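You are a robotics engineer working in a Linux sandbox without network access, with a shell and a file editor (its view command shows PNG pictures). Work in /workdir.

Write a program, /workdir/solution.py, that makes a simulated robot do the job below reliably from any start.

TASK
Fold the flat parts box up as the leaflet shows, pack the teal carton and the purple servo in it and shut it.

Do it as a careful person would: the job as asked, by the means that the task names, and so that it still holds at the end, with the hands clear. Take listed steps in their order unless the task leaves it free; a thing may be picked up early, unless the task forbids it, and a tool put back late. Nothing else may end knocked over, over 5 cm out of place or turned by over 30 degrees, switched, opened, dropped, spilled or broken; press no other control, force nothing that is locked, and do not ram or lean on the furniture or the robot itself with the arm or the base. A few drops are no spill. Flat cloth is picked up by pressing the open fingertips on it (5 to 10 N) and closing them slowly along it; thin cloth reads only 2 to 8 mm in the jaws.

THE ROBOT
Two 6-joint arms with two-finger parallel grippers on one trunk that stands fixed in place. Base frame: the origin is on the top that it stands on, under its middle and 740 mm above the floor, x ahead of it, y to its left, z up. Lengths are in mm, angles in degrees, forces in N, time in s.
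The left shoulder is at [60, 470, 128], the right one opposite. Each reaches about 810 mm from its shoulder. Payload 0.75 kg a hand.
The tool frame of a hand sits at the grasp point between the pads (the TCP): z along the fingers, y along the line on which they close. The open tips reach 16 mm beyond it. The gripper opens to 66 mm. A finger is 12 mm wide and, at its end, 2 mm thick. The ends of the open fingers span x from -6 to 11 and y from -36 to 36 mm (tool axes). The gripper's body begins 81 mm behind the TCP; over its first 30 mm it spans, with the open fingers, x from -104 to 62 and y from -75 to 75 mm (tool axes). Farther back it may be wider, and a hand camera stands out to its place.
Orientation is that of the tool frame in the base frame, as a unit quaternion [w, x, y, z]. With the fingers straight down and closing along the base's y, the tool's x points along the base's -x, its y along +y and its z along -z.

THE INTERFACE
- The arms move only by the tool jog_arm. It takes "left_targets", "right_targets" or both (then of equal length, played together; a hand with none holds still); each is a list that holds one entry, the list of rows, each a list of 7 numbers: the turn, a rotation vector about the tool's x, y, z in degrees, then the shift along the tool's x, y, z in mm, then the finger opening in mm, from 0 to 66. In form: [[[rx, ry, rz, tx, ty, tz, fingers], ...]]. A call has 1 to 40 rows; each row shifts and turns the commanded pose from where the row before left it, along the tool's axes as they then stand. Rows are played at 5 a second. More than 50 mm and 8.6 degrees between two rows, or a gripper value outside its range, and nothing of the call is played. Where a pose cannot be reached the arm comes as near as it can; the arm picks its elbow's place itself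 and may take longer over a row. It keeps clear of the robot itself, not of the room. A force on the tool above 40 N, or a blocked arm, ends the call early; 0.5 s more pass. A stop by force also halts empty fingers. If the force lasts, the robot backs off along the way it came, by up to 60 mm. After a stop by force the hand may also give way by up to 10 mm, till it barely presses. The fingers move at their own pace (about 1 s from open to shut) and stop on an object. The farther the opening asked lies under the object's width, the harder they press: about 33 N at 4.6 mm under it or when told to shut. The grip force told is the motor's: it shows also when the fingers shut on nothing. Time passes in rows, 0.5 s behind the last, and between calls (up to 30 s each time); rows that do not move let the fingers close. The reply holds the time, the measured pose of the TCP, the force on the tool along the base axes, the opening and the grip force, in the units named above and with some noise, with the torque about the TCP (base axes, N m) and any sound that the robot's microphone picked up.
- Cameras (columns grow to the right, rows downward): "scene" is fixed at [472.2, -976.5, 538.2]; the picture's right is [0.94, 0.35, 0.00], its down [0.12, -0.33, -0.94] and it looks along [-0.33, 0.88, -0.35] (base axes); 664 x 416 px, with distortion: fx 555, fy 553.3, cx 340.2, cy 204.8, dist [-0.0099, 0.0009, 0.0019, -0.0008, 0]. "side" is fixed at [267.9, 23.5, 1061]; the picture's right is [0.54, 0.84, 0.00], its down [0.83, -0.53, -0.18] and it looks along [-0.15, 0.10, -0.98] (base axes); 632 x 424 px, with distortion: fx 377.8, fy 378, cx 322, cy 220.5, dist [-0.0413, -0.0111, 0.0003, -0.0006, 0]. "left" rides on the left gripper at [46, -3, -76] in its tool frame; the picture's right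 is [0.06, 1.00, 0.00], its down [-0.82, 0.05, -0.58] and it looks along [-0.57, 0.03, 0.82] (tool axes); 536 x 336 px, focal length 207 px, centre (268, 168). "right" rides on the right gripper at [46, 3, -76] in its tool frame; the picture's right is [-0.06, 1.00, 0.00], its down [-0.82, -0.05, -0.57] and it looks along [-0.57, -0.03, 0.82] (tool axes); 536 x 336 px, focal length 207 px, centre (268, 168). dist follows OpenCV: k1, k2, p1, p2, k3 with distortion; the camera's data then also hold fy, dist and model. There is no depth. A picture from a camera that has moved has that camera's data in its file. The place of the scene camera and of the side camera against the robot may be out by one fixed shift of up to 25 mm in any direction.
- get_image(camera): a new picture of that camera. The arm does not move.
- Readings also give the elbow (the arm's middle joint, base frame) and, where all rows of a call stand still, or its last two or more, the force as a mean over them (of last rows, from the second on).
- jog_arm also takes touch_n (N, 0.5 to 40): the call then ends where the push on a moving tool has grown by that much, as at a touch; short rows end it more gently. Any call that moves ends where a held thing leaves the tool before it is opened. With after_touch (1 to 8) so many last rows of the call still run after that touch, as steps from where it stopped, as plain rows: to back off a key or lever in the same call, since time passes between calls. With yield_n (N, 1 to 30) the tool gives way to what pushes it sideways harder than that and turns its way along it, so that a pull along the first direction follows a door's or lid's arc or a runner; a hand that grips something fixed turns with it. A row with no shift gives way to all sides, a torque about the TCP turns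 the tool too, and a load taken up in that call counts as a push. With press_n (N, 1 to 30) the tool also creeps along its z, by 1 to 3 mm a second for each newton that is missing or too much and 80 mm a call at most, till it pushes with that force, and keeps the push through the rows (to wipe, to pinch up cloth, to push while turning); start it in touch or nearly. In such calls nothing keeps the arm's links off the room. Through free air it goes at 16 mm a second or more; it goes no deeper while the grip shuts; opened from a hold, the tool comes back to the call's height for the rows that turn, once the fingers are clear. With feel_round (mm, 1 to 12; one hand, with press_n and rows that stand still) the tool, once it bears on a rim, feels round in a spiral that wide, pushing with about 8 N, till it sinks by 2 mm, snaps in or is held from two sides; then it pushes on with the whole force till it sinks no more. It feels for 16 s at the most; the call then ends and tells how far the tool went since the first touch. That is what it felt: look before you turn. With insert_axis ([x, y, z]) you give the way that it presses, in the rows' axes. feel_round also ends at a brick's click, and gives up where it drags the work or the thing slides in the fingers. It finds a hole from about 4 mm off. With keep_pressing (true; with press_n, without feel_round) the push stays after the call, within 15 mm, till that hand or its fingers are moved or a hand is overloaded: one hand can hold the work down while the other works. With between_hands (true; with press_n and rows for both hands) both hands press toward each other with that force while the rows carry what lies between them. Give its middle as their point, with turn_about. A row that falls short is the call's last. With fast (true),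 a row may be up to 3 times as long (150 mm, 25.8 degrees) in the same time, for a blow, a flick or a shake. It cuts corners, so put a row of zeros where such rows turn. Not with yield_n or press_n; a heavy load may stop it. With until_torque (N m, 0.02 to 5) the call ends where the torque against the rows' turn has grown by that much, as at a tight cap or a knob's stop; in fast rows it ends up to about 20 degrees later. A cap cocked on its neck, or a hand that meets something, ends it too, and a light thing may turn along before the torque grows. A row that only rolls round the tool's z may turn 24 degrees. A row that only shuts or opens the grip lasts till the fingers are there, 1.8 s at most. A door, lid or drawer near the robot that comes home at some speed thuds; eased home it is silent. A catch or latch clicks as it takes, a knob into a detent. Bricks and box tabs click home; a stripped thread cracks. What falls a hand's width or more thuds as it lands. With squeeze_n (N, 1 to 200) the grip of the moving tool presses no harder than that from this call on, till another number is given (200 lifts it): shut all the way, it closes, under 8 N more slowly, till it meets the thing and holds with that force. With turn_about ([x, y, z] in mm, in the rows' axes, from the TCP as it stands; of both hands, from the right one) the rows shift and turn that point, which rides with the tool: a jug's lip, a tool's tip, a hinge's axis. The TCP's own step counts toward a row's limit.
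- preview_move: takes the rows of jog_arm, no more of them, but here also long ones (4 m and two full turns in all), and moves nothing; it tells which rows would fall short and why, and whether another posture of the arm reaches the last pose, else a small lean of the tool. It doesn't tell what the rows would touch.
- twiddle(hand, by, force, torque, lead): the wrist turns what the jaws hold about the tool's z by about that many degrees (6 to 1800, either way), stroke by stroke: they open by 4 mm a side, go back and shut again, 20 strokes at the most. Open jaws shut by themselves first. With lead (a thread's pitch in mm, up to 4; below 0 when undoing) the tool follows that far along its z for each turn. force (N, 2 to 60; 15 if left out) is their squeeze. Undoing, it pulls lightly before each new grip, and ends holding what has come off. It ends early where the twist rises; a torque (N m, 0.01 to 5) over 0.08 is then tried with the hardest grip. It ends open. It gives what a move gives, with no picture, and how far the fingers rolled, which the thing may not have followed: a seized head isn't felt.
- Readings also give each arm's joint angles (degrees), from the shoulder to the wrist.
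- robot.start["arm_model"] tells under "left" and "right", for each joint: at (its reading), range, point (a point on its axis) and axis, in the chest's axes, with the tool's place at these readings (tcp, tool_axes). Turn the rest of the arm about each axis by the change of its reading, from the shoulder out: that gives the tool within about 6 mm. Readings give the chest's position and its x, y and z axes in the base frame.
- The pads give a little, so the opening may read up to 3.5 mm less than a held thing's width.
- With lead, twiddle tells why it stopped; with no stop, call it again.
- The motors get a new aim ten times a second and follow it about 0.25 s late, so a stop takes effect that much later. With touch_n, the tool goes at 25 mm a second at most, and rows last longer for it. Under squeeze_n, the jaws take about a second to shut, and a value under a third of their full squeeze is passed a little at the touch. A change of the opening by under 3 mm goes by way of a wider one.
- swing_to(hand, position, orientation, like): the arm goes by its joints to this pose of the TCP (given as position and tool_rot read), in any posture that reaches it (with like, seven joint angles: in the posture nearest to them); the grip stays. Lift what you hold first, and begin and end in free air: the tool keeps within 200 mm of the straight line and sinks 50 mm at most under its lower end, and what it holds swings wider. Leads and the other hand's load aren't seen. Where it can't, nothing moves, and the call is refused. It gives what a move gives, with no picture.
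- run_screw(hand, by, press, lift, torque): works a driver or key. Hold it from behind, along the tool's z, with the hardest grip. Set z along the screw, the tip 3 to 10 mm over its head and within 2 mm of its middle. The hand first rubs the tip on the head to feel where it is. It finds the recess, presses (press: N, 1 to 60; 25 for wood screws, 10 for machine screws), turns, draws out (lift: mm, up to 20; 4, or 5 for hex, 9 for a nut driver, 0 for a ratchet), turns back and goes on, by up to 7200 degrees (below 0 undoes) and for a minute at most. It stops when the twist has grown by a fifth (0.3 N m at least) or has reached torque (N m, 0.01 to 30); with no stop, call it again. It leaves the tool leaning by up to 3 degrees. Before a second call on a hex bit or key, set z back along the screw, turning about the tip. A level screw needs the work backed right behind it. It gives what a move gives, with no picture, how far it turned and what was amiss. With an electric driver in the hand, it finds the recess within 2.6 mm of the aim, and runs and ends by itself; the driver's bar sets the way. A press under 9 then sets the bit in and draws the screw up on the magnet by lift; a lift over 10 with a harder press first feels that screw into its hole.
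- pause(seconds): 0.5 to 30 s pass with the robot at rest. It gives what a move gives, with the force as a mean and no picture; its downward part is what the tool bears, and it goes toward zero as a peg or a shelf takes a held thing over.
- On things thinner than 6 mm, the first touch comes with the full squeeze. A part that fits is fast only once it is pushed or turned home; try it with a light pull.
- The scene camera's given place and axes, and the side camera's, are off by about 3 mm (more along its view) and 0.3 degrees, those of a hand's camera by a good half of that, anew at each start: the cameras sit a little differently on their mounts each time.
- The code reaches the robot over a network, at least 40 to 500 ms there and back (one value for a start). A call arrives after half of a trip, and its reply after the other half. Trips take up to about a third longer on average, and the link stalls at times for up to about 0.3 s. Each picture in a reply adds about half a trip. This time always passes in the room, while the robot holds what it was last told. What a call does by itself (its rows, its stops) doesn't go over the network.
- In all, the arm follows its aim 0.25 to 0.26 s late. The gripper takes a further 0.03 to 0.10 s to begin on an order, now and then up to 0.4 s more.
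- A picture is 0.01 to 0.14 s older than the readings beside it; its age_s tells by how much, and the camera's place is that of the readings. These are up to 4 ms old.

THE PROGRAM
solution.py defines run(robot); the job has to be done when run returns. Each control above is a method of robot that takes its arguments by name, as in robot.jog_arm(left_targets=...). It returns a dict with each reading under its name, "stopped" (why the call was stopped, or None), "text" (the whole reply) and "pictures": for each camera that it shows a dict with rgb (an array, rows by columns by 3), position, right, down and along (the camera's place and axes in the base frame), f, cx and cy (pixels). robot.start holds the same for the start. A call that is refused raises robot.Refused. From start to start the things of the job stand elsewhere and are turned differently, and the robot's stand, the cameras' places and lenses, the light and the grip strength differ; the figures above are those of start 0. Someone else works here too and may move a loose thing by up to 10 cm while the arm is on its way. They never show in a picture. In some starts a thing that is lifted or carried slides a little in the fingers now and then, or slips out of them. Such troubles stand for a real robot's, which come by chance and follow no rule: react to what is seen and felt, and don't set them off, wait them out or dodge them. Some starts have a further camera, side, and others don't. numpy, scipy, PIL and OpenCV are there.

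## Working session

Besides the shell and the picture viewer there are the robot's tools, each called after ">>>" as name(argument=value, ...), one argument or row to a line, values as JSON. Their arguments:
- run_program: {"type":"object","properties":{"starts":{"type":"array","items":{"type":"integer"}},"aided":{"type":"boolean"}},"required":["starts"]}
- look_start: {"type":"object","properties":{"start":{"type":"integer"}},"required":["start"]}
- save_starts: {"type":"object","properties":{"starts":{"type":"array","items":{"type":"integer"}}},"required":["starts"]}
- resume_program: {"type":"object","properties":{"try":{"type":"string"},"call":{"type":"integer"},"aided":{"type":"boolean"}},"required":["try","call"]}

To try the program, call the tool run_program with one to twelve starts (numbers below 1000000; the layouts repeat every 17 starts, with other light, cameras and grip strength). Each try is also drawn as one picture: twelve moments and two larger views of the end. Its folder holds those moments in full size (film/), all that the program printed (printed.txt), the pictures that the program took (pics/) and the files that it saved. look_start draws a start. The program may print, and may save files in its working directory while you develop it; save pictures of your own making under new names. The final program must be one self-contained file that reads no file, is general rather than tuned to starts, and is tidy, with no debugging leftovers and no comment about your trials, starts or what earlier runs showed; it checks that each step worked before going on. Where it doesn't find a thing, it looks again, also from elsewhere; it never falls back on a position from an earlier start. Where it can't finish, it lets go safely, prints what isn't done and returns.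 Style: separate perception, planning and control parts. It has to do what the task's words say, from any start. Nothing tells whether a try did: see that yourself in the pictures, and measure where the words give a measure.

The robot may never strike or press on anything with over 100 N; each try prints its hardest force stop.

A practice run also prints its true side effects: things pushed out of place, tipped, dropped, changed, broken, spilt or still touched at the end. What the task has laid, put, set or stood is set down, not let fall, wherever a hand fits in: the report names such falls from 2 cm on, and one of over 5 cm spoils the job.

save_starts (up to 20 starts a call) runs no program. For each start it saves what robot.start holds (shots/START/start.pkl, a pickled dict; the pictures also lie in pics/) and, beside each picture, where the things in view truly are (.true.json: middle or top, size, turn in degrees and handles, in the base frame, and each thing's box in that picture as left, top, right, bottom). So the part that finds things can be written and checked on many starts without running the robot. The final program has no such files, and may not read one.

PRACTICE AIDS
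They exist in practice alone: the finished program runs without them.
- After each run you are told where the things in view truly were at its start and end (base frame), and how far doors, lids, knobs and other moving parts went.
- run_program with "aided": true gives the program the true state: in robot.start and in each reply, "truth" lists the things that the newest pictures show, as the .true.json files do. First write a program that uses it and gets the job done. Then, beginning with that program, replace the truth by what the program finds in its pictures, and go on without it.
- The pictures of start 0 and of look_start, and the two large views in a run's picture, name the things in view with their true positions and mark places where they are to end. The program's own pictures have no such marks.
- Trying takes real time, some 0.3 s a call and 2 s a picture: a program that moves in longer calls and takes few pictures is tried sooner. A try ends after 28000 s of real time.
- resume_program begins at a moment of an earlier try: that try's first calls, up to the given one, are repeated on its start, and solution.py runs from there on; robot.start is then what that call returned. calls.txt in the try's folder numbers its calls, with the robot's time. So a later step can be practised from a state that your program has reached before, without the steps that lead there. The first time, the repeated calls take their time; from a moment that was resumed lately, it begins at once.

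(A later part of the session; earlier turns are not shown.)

View /workdir/tmp/side0.png

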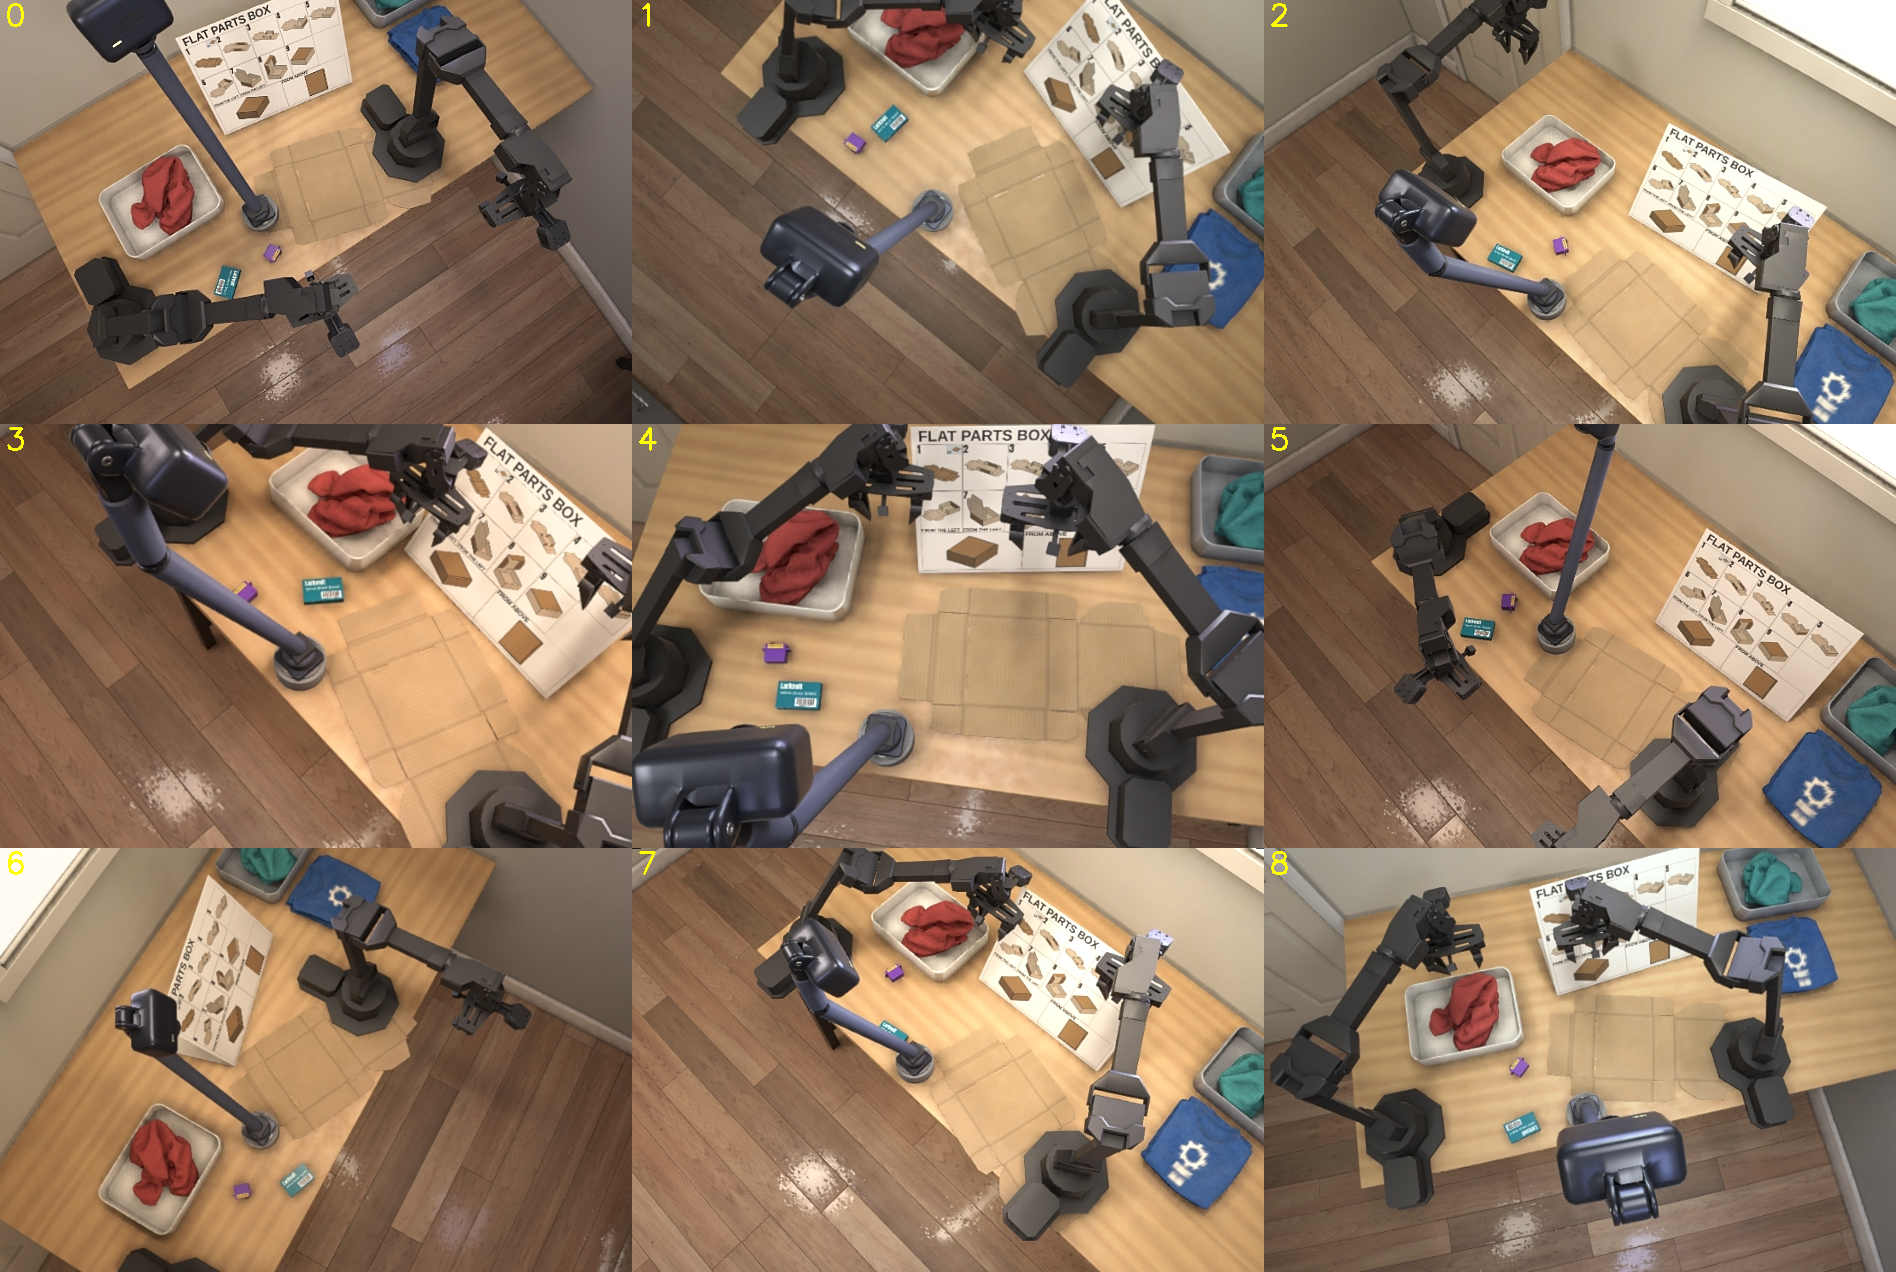

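View /workdir/tmp/side1.png

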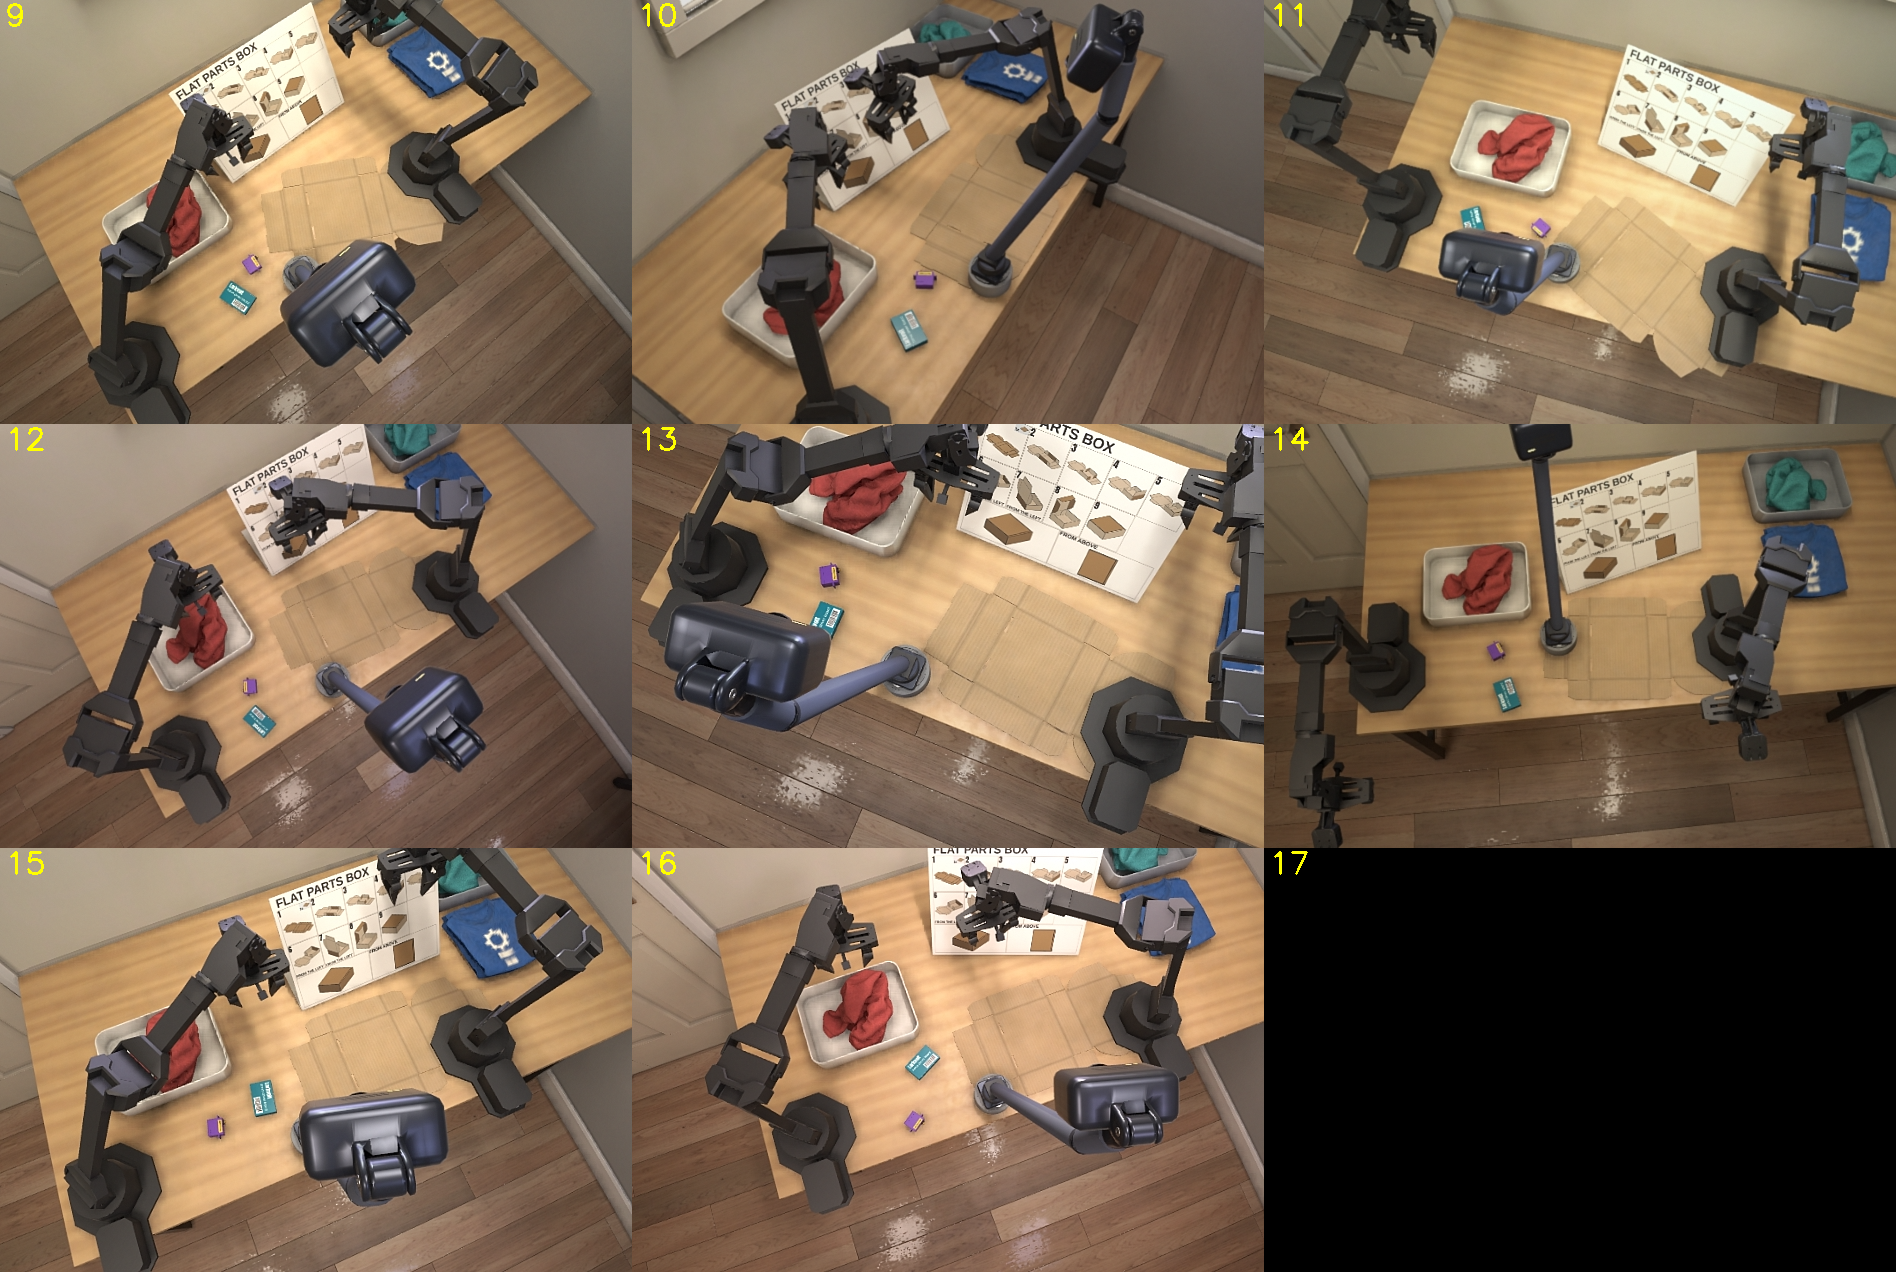

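View /workdir/tmp/scene0.png

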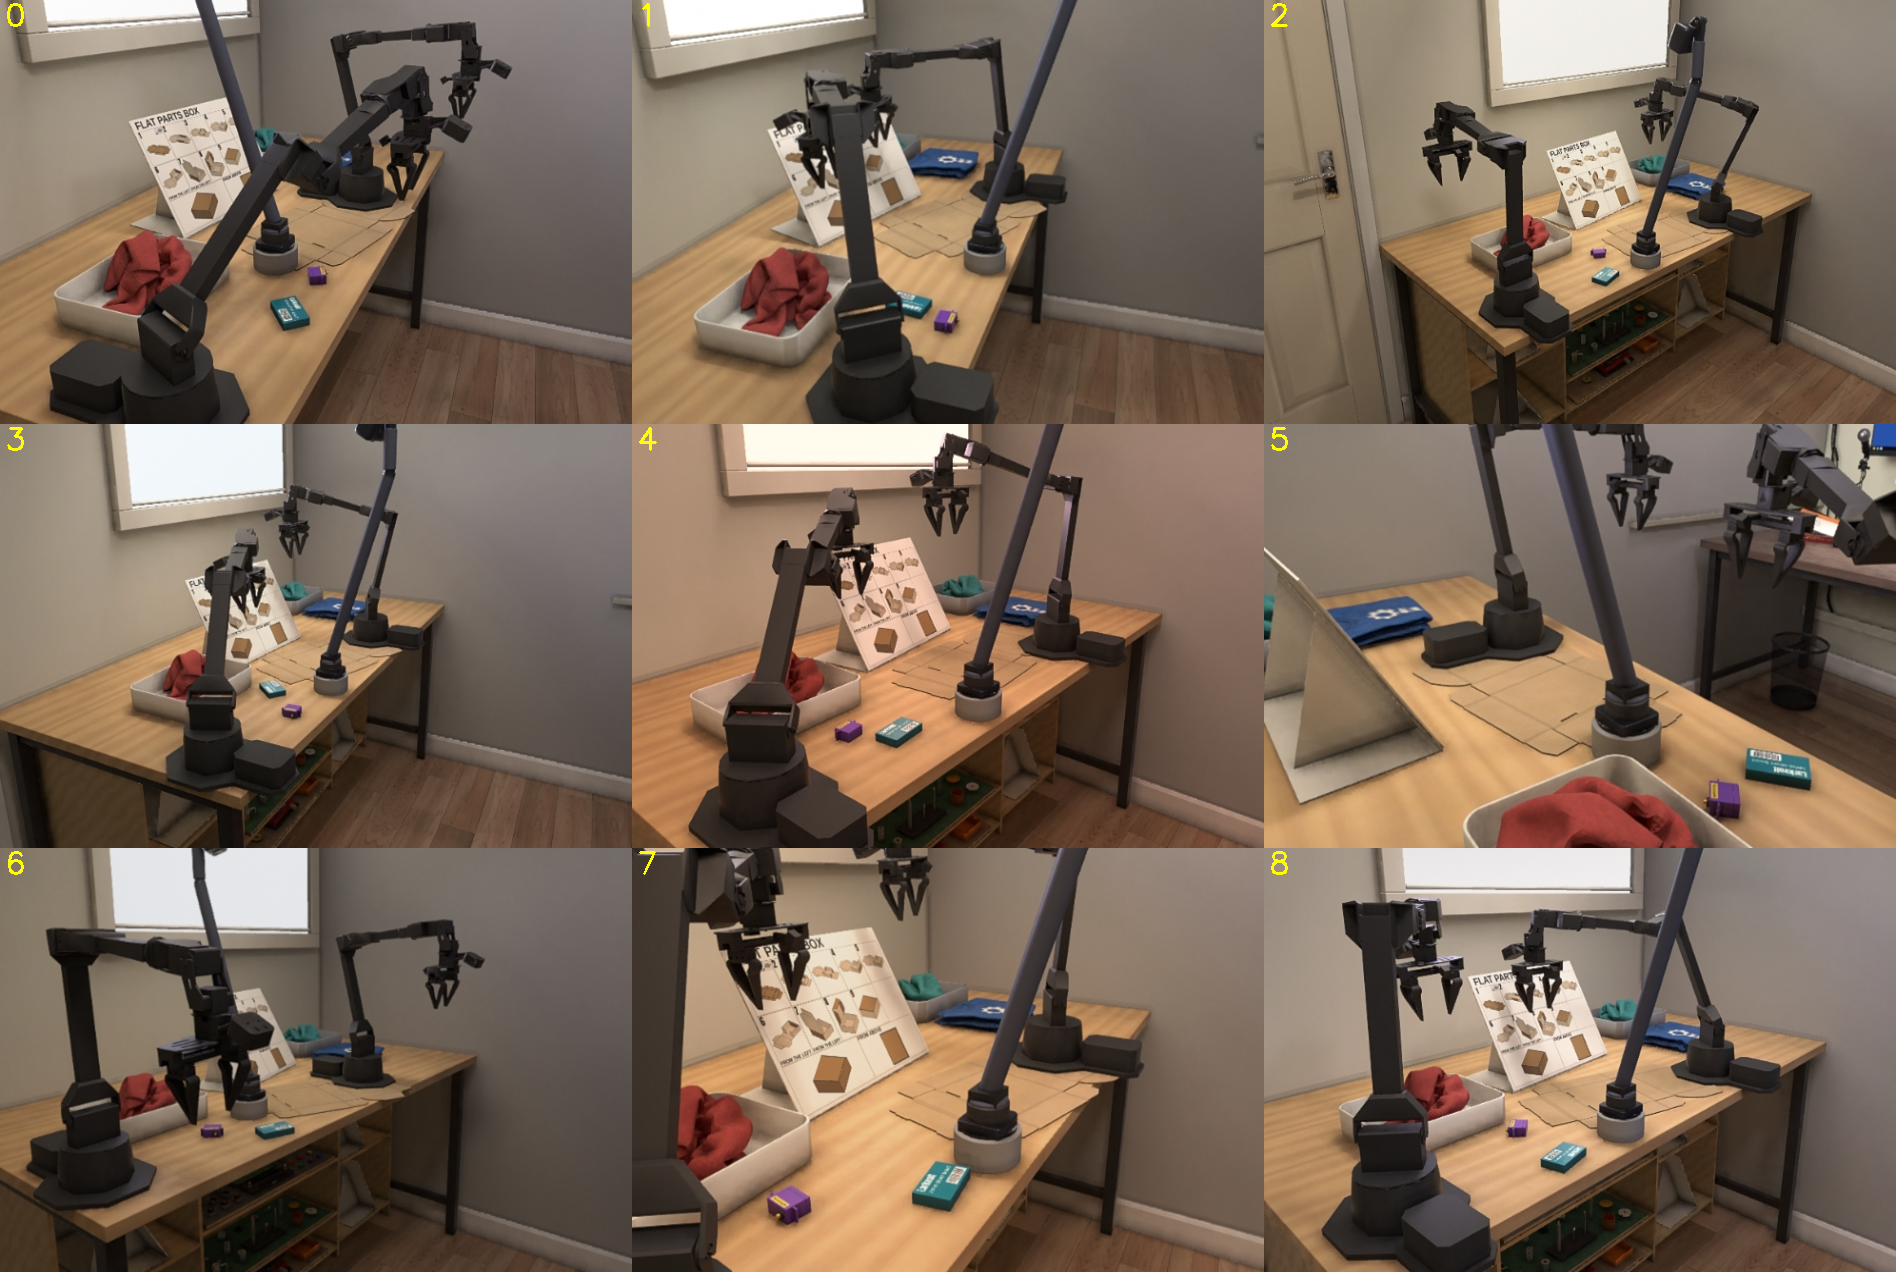

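View /workdir/tmp/scene1.png

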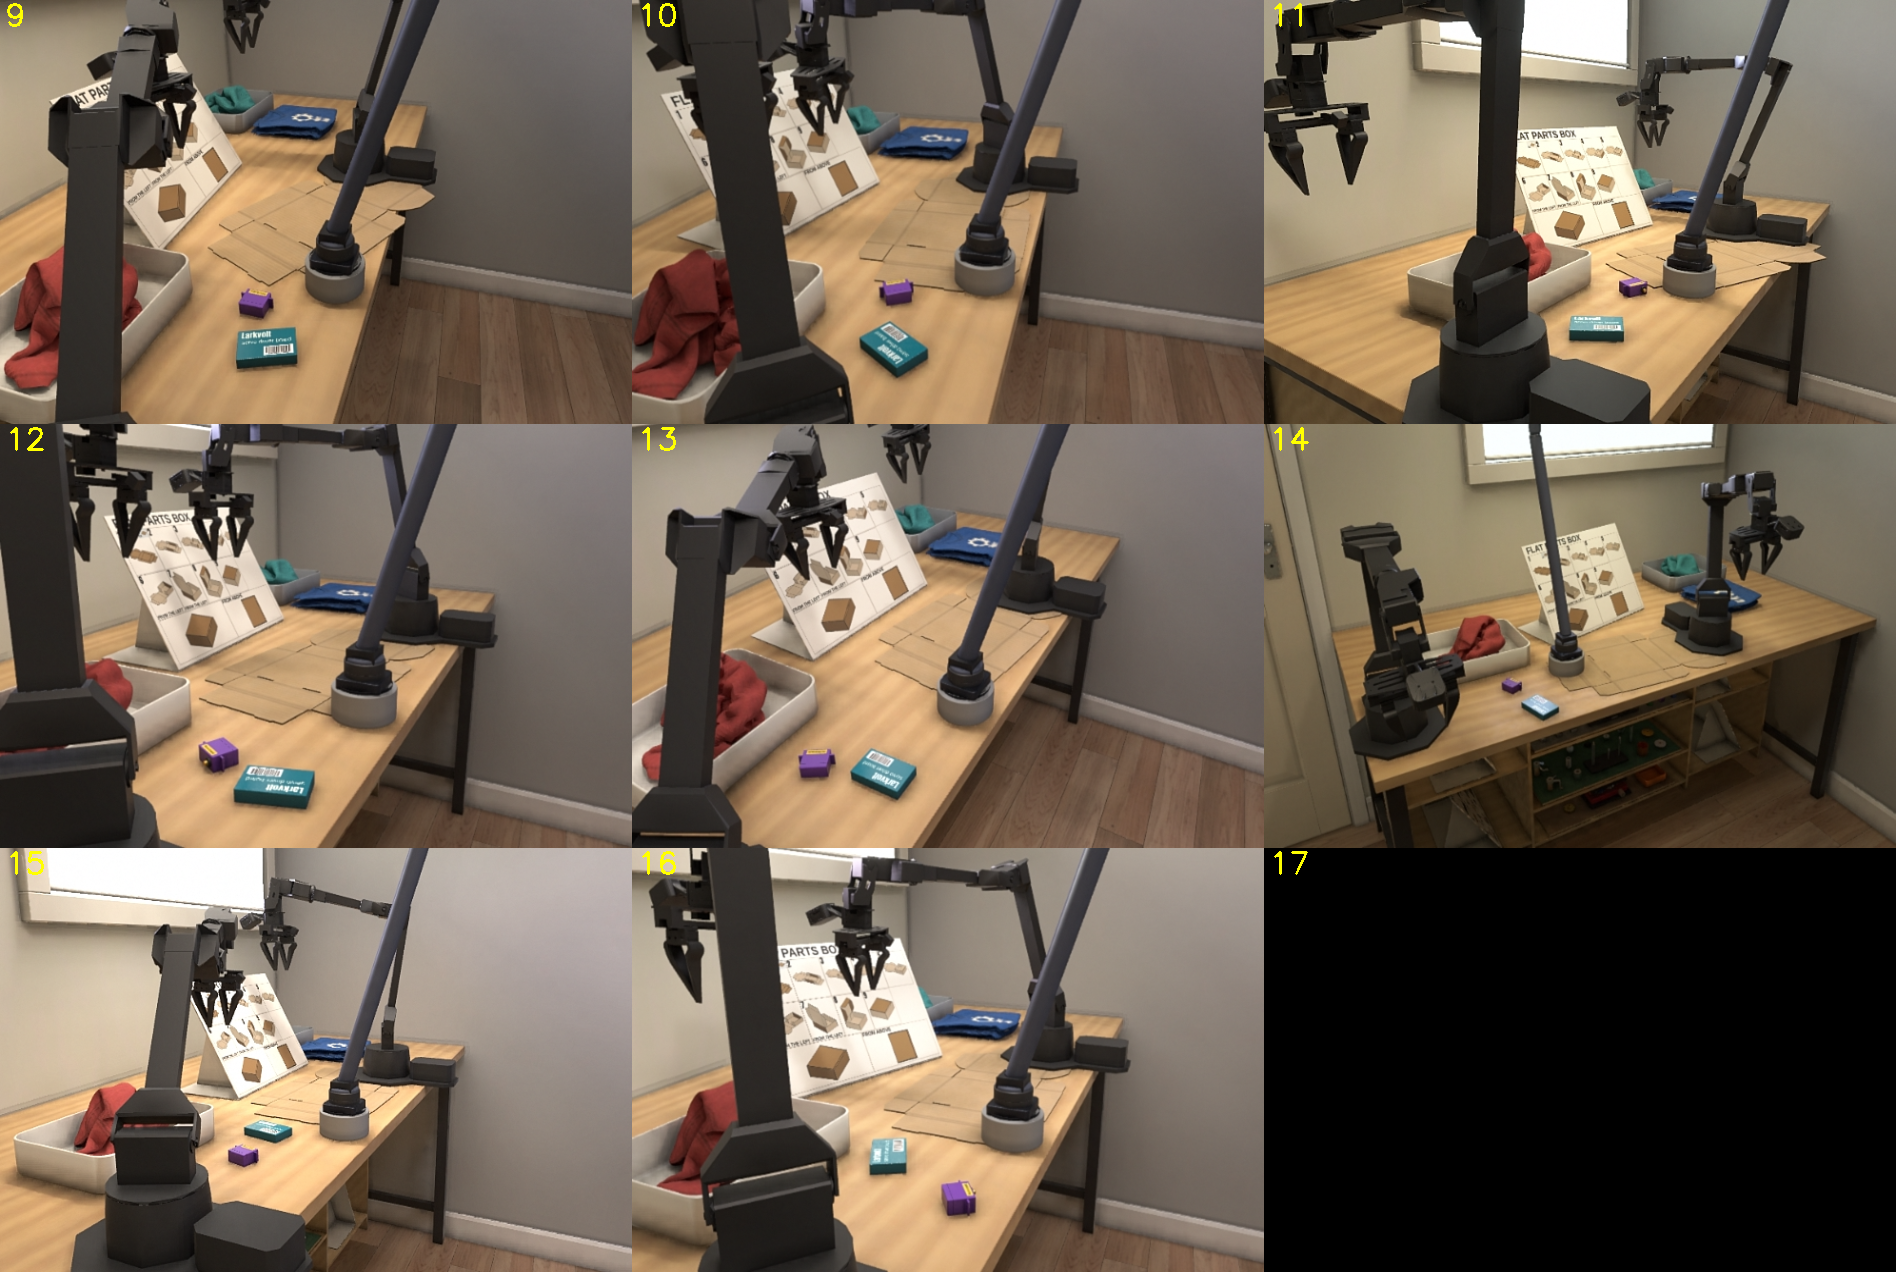

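```bash
cd /workdir && python3 -c "
import cv2
a=cv2.imread('shots/13/pics/000_side.png'); print(a.shape)
cv2.imwrite('tmp/a.png',cv2.resize(a[0:200,310:600],None,fx=6,fy=6,interpolation=cv2.INTER_CUBIC))
a=cv2.imread('shots/4/pics/000_side.png'); print(a.shape)
cv2.imwrite('tmp/b.png',cv2.resize(a[130:400,230:632],None,fx=4,fy=4,interpolation=cv2.INTER_CUBIC))
import numpy as np
ims=[]
for i in [1,2,3,4,7,8,9,10,12]:
    ims.append(np.hstack([cv2.resize(cv2.imread(f'shots/{i}/pics/000_{c}.png'),(536,336)) for c in ['right']]))
cv2.imwrite('tmp/c.png',np.vstack([np.hstack(ims[r*3:r*3+3]) for r in range(3)]))
"; python3 -c "
import json,pickle
for i in range(17):
    s=pickle.load(open(f'/workdir/shots/{i}/start.pkl','rb'))
    print(i,s['left_position'],s['right_position'],s['chest position'],[(c,p['rgb'].shape[:2],p['f'],p['position'].round().tolist()) for c,p in s['pictures'].items() if c in('side','scene')], s['pictures']['left']['f'],s['pictures']['left']['rgb'].shape,s['pictures']['left'].get('dist'))
"
```

```text
(424, 632, 3)
(424, 632, 3)
0 [332.2, 450.2, 261.2] [289.1, 12.8, 205.0] [0.1, -0.2, 128.0] [('scene', (416, 664), 555.0, [472.0, -976.0, 538.0]), ('side', (424, 632), 377.8, [268.0, 24.0, 1061.0])] 207.3 (336, 536, 3) None
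1 [337.3, 101.6, 205.8] [360.3, -210.2, 206.8] [0.0, -0.1, 128.0] [('scene', (416, 664), 555.0, [-269.0, 1096.0, 589.0]), ('side', (424, 632), 459.5, [-32.0, -88.0, 1136.0])] 207.3 (336, 536, 3) None
2 [396.8, 469.6, 283.9] [272.8, -353.1, 290.5] [0.0, -0.1, 128.1] [('scene', (416, 664), 555.0, [-1056.0, 1199.0, 780.0]), ('side', (424, 632), 441.5, [-195.0, -303.0, 1143.0])] 207.3 (336, 536, 3) None
3 [288.4, -3.4, 204.8] [305.7, -337.5, 310.5] [-0.1, -0.1, 128.1] [('scene', (416, 664), 555.0, [-608.0, 1296.0, 603.0]), ('side', (424, 632), 560.0, [-222.0, -316.0, 1026.0])] 207.3 (336, 536, 3) None
4 [352.2, 27.1, 205.2] [269.9, -228.9, 325.5] [-0.0, 0.1, 128.1] [('scene', (416, 664), 555.0, [-602.0, 861.0, 482.0]), ('side', (424, 632), 560.0, [-142.0, -134.0, 1053.0])] 207.3 (336, 536, 3) None
5 [369.6, 450.5, 228.4] [289.3, 12.6, 207.5] [0.2, -0.0, 128.0] [('scene', (416, 664), 555.0, [-437.0, -531.0, 412.0]), ('side', (424, 632), 560.0, [406.0, 520.0, 1332.0])] 207.3 (336, 536, 3) None
6 [333.9, 464.3, 264.4] [395.2, -470.4, 203.1] [0.2, -0.0, 128.1] [('scene', (416, 664), 555.0, [980.0, -965.0, 433.0]), ('side', (424, 632), 560.0, [252.0, -89.0, 1539.0])] 207.3 (336, 536, 3) None
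7 [346.9, 59.1, 205.2] [340.8, -314.8, 307.1] [0.1, 0.1, 128.1] [('scene', (416, 664), 555.0, [-298.0, 632.0, 382.0]), ('side', (424, 632), 531.3, [-298.0, -440.0, 1330.0])] 207.3 (336, 536, 3) None
8 [359.6, 212.7, 229.5] [341.2, -87.5, 205.8] [-0.1, -0.1, 127.9] [('scene', (416, 664), 555.0, [-654.0, 819.0, 462.0]), ('side', (424, 632), 388.1, [-130.0, 34.0, 1018.0])] 207.3 (336, 536, 3) None
9 [288.5, -7.6, 204.4] [321.9, -396.2, 296.2] [-0.1, -0.1, 128.0] [('scene', (416, 664), 475.1, [-161.0, 602.0, 468.0]), ('side', (424, 632), 366.2, [-133.0, 20.0, 980.0])] 207.3 (336, 536, 3) None
10 [327.0, 132.3, 232.1] [329.4, -123.6, 206.0] [-0.1, -0.2, 128.1] [('scene', (416, 664), 526.1, [-146.0, 713.0, 428.0]), ('side', (424, 632), 560.0, [-300.0, 618.0, 1107.0])] 207.3 (336, 536, 3) None
11 [395.4, 470.8, 222.3] [302.0, -462.7, 228.8] [0.0, -0.0, 128.0] [('scene', (416, 664), 519.5, [-319.0, 874.0, 333.0]), ('side', (424, 632), 438.3, [-181.0, -111.0, 1141.0])] 207.3 (336, 536, 3) None
12 [301.7, 183.3, 243.5] [330.8, -121.3, 206.5] [-0.1, -0.0, 128.0] [('scene', (416, 664), 548.6, [-254.0, 710.0, 324.0]), ('side', (424, 632), 346.9, [-69.0, 97.0, 1030.0])] 207.3 (336, 536, 3) None
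13 [287.5, 10.3, 205.0] [369.2, -409.5, 272.0] [0.1, 0.1, 128.0] [('scene', (416, 664), 492.6, [-294.0, 590.0, 520.0]), ('side', (424, 632), 520.3, [-143.0, -175.0, 1052.0])] 207.3 (336, 536, 3) None
14 [314.6, 349.4, 303.9] [395.2, -469.8, 203.3] [0.0, -0.0, 128.0] [('scene', (416, 664), 555.0, [1174.0, -594.0, 697.0]), ('side', (424, 632), 560.0, [545.0, 30.0, 1450.0])] 207.3 (336, 536, 3) None
15 [288.4, 6.2, 204.5] [343.7, -361.7, 298.7] [0.2, -0.2, 128.1] [('scene', (416, 664), 555.0, [-381.0, 940.0, 359.0]), ('side', (424, 632), 411.8, [-159.0, 35.0, 986.0])] 207.3 (336, 536, 3) None
16 [350.3, 227.6, 241.3] [335.9, -107.1, 205.3] [-0.0, -0.1, 128.1] [('scene', (416, 664), 555.0, [-222.0, 774.0, 352.0]), ('side', (424, 632), 404.5, [-132.0, 158.0, 1062.0])] 207.3 (336, 536, 3) None
```

View /workdir/tmp/a.png

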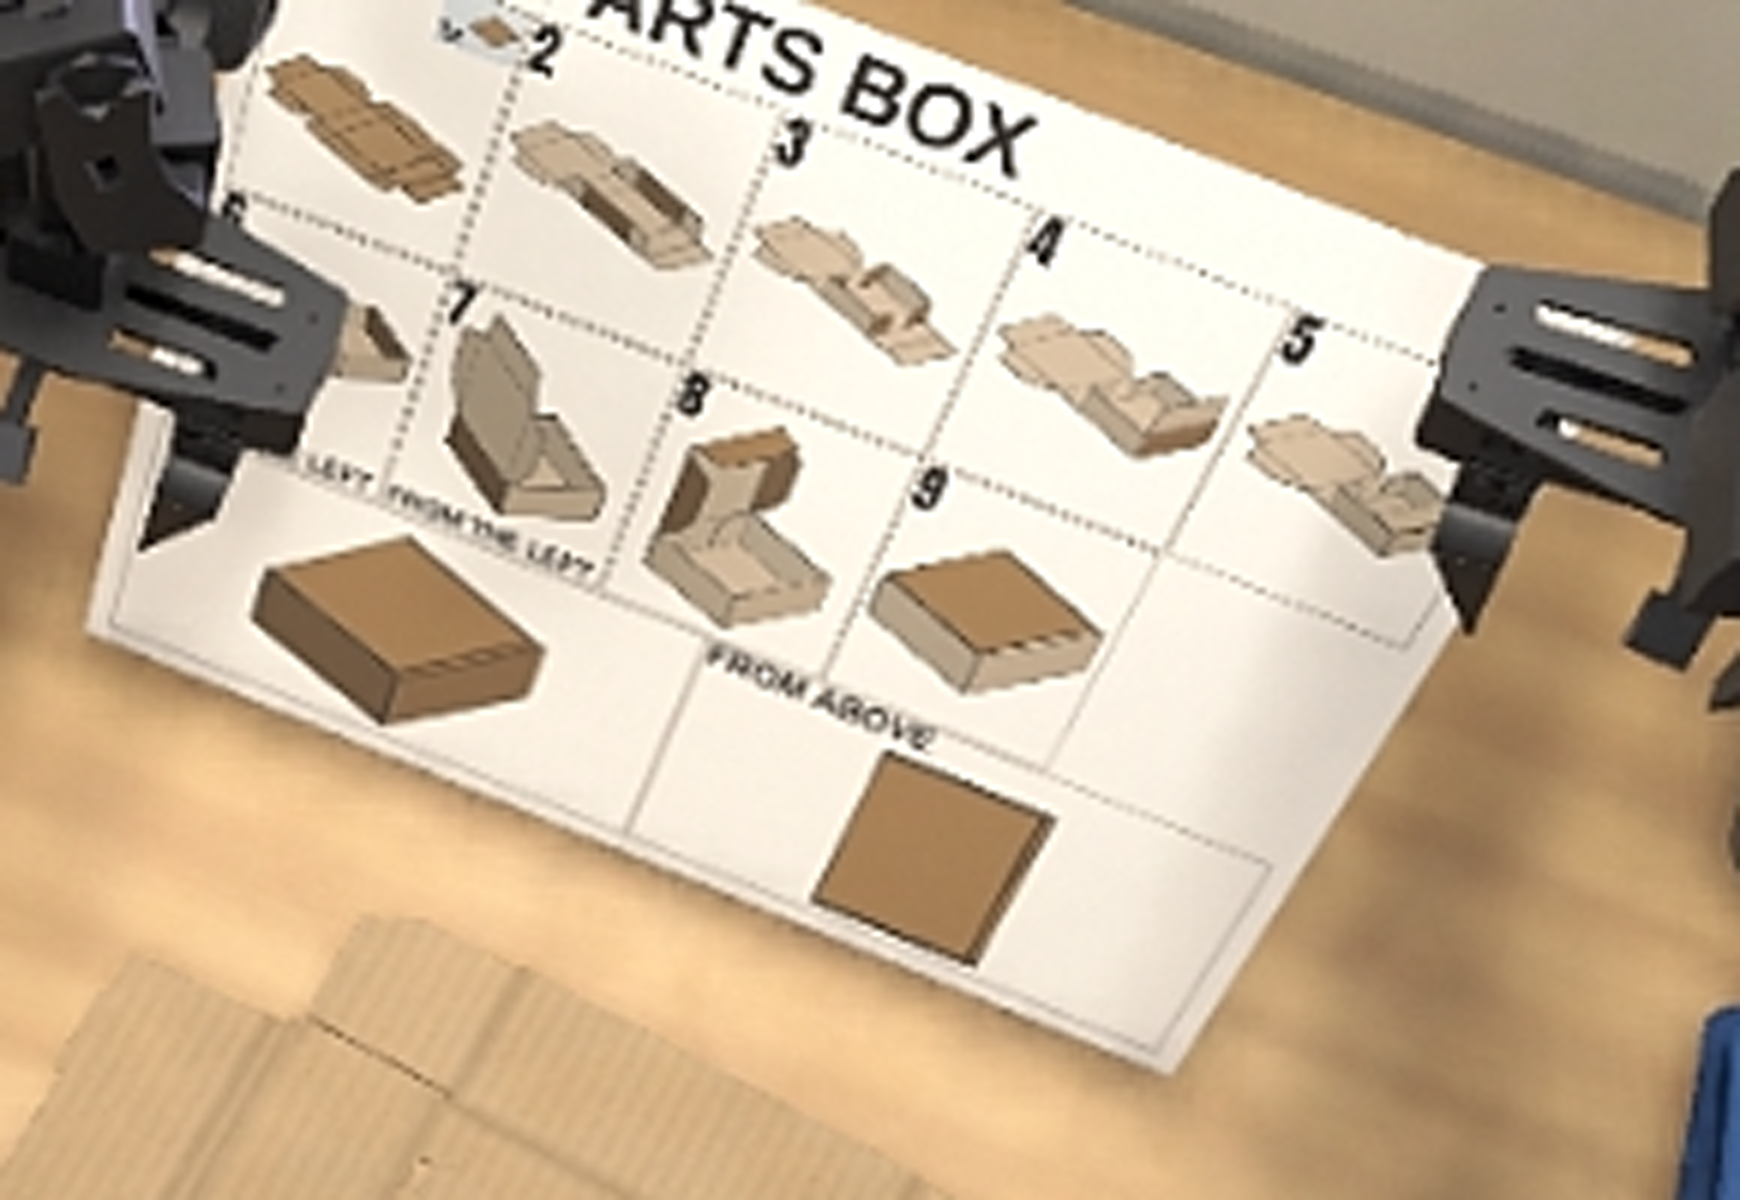

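View /workdir/tmp/b.png

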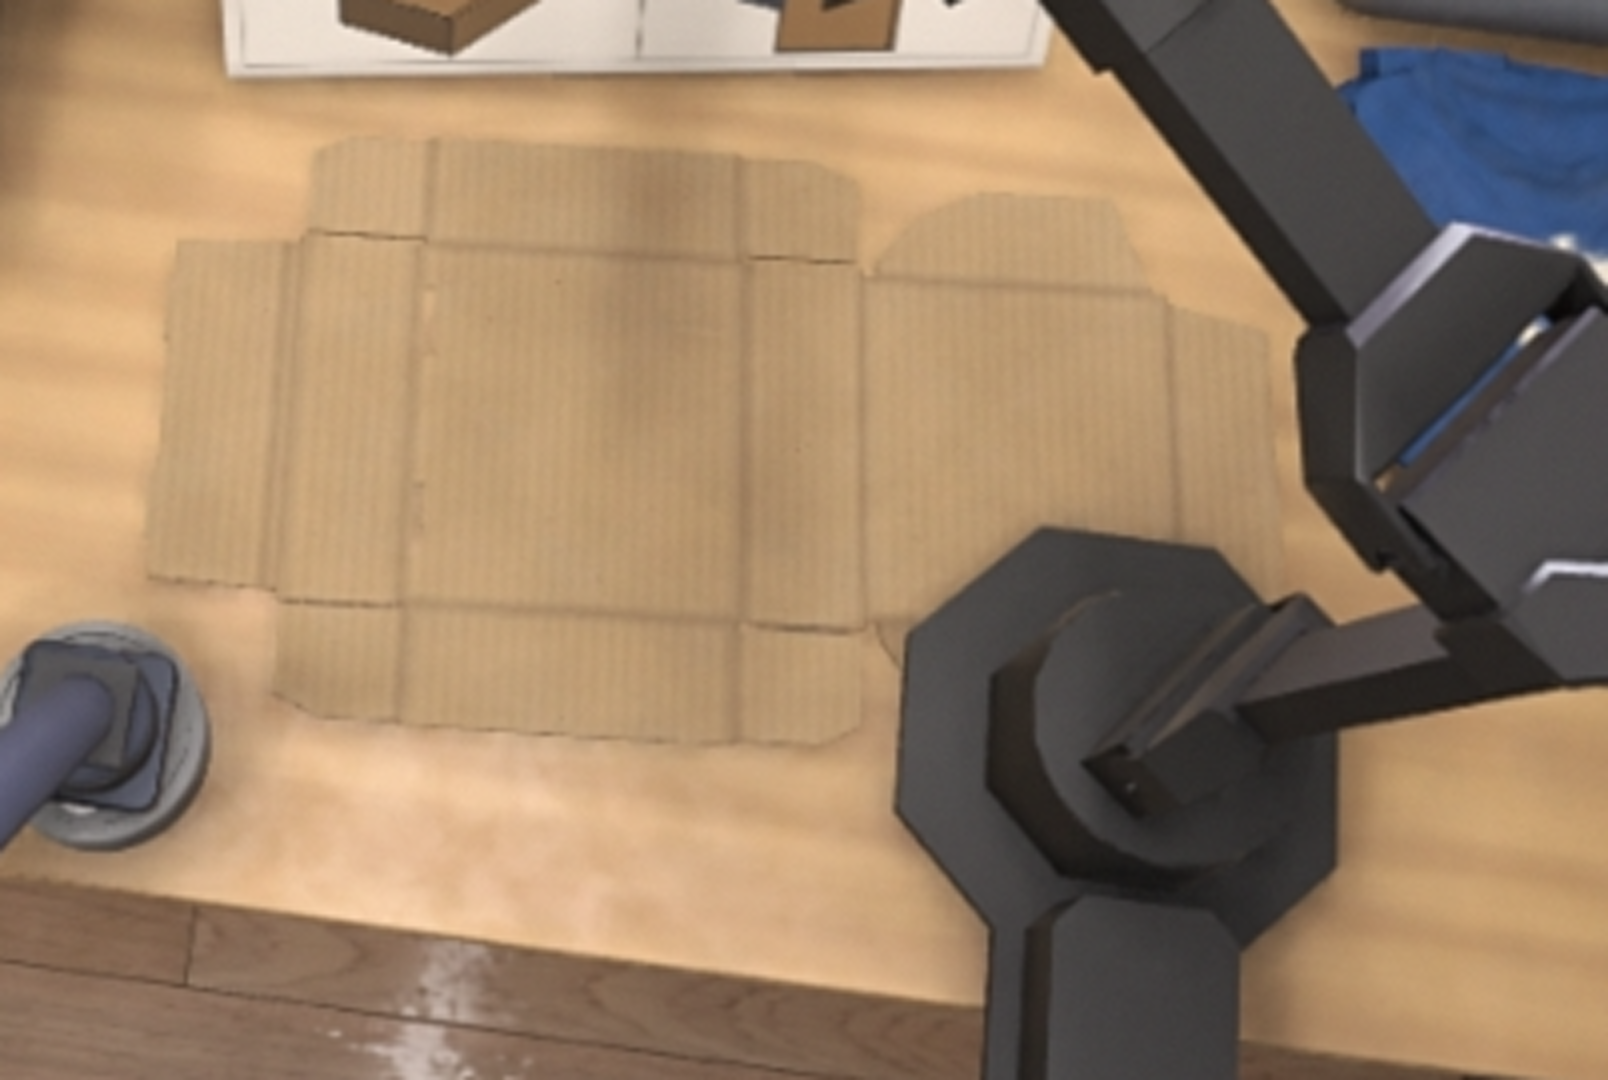

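View /workdir/tmp/c.png

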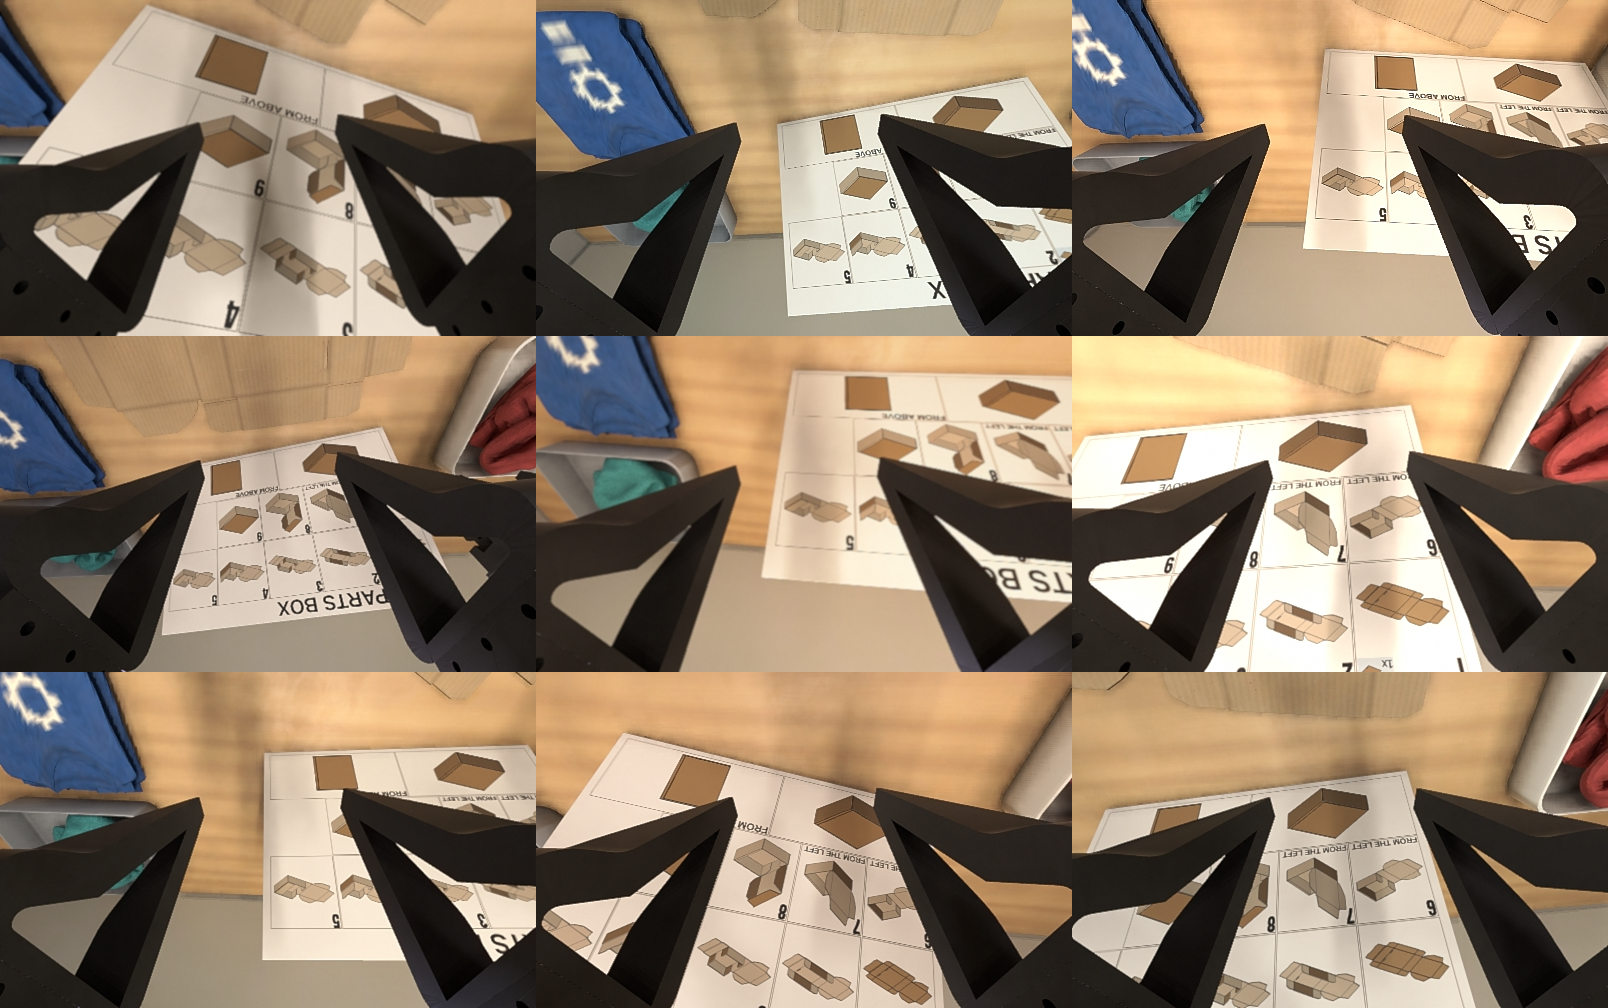

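```bash
cd /workdir && which gcc g++ cc clang; python3 --version; python3 -c "import matplotlib" ; python3 -c "import numba"; python3 - <<'E'
import json,numpy as np,collections
acc=collections.defaultdict(list)
for i in range(17):
    d={}
    for c in ['side','scene','left','right']:
        for t in json.load(open(f'shots/{i}/pics/000_{c}.true.json'))['things']: d[t['name']]=t
    b=d['flat parts box']; c=np.array(b['centre'][:2])
    # refine yaw from the flap
    far=d.get('flat parts box lid flap') or d['flat parts box lid']
    if 'flat parts box inner wall' in d:
        Y=np.array(far['pivot'][:2])-np.array(d['flat parts box inner wall']['pivot'][:2])
    else: Y=np.array(far['pivot'][:2])-c
    Y/=np.linalg.norm(Y); X=np.array([Y[1],-Y[0]])
    for n,t in d.items():
        if n.startswith('flat'):
            for k in ['centre','pivot','top']:
                if k in t: p=np.array(t[k][:2])-c; acc[n,k].append([p@X,p@Y])
            for h in t.get('handles',[]): p=np.array(h[:2])-c; acc[n,'handle'].append([p@X,p@Y])
for k in sorted(acc): print(k,len(acc[k]),np.mean(acc[k],0).round(1),np.std(acc[k],0).round(1))
E
```

```text
Python 3.13.15which: no gcc in (/usr/local/sbin:/usr/local/bin:/usr/sbin:/usr/bin:/sbin:/bin)
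which: no g++ in (/usr/local/sbin:/usr/local/bin:/usr/sbin:/usr/bin:/sbin:/bin)
which: no cc in (/usr/local/sbin:/usr/local/bin:/usr/sbin:/usr/bin:/sbin:/bin)
which: no clang in (/usr/local/sbin:/usr/local/bin:/usr/sbin:/usr/bin:/sbin:/bin)
Traceback (most recent call last):
  File "<string>", line 1, in <module>
    import matplotlib
ModuleNotFoundError: No module named 'matplotlib'
Traceback (most recent call last):
  File "<string>", line 1, in <module>
    import numba
ModuleNotFoundError: No module named 'numba'
Traceback (most recent call last):
  File "<stdin>", line 9, in <module>
KeyError: 'flat parts box lid'
```

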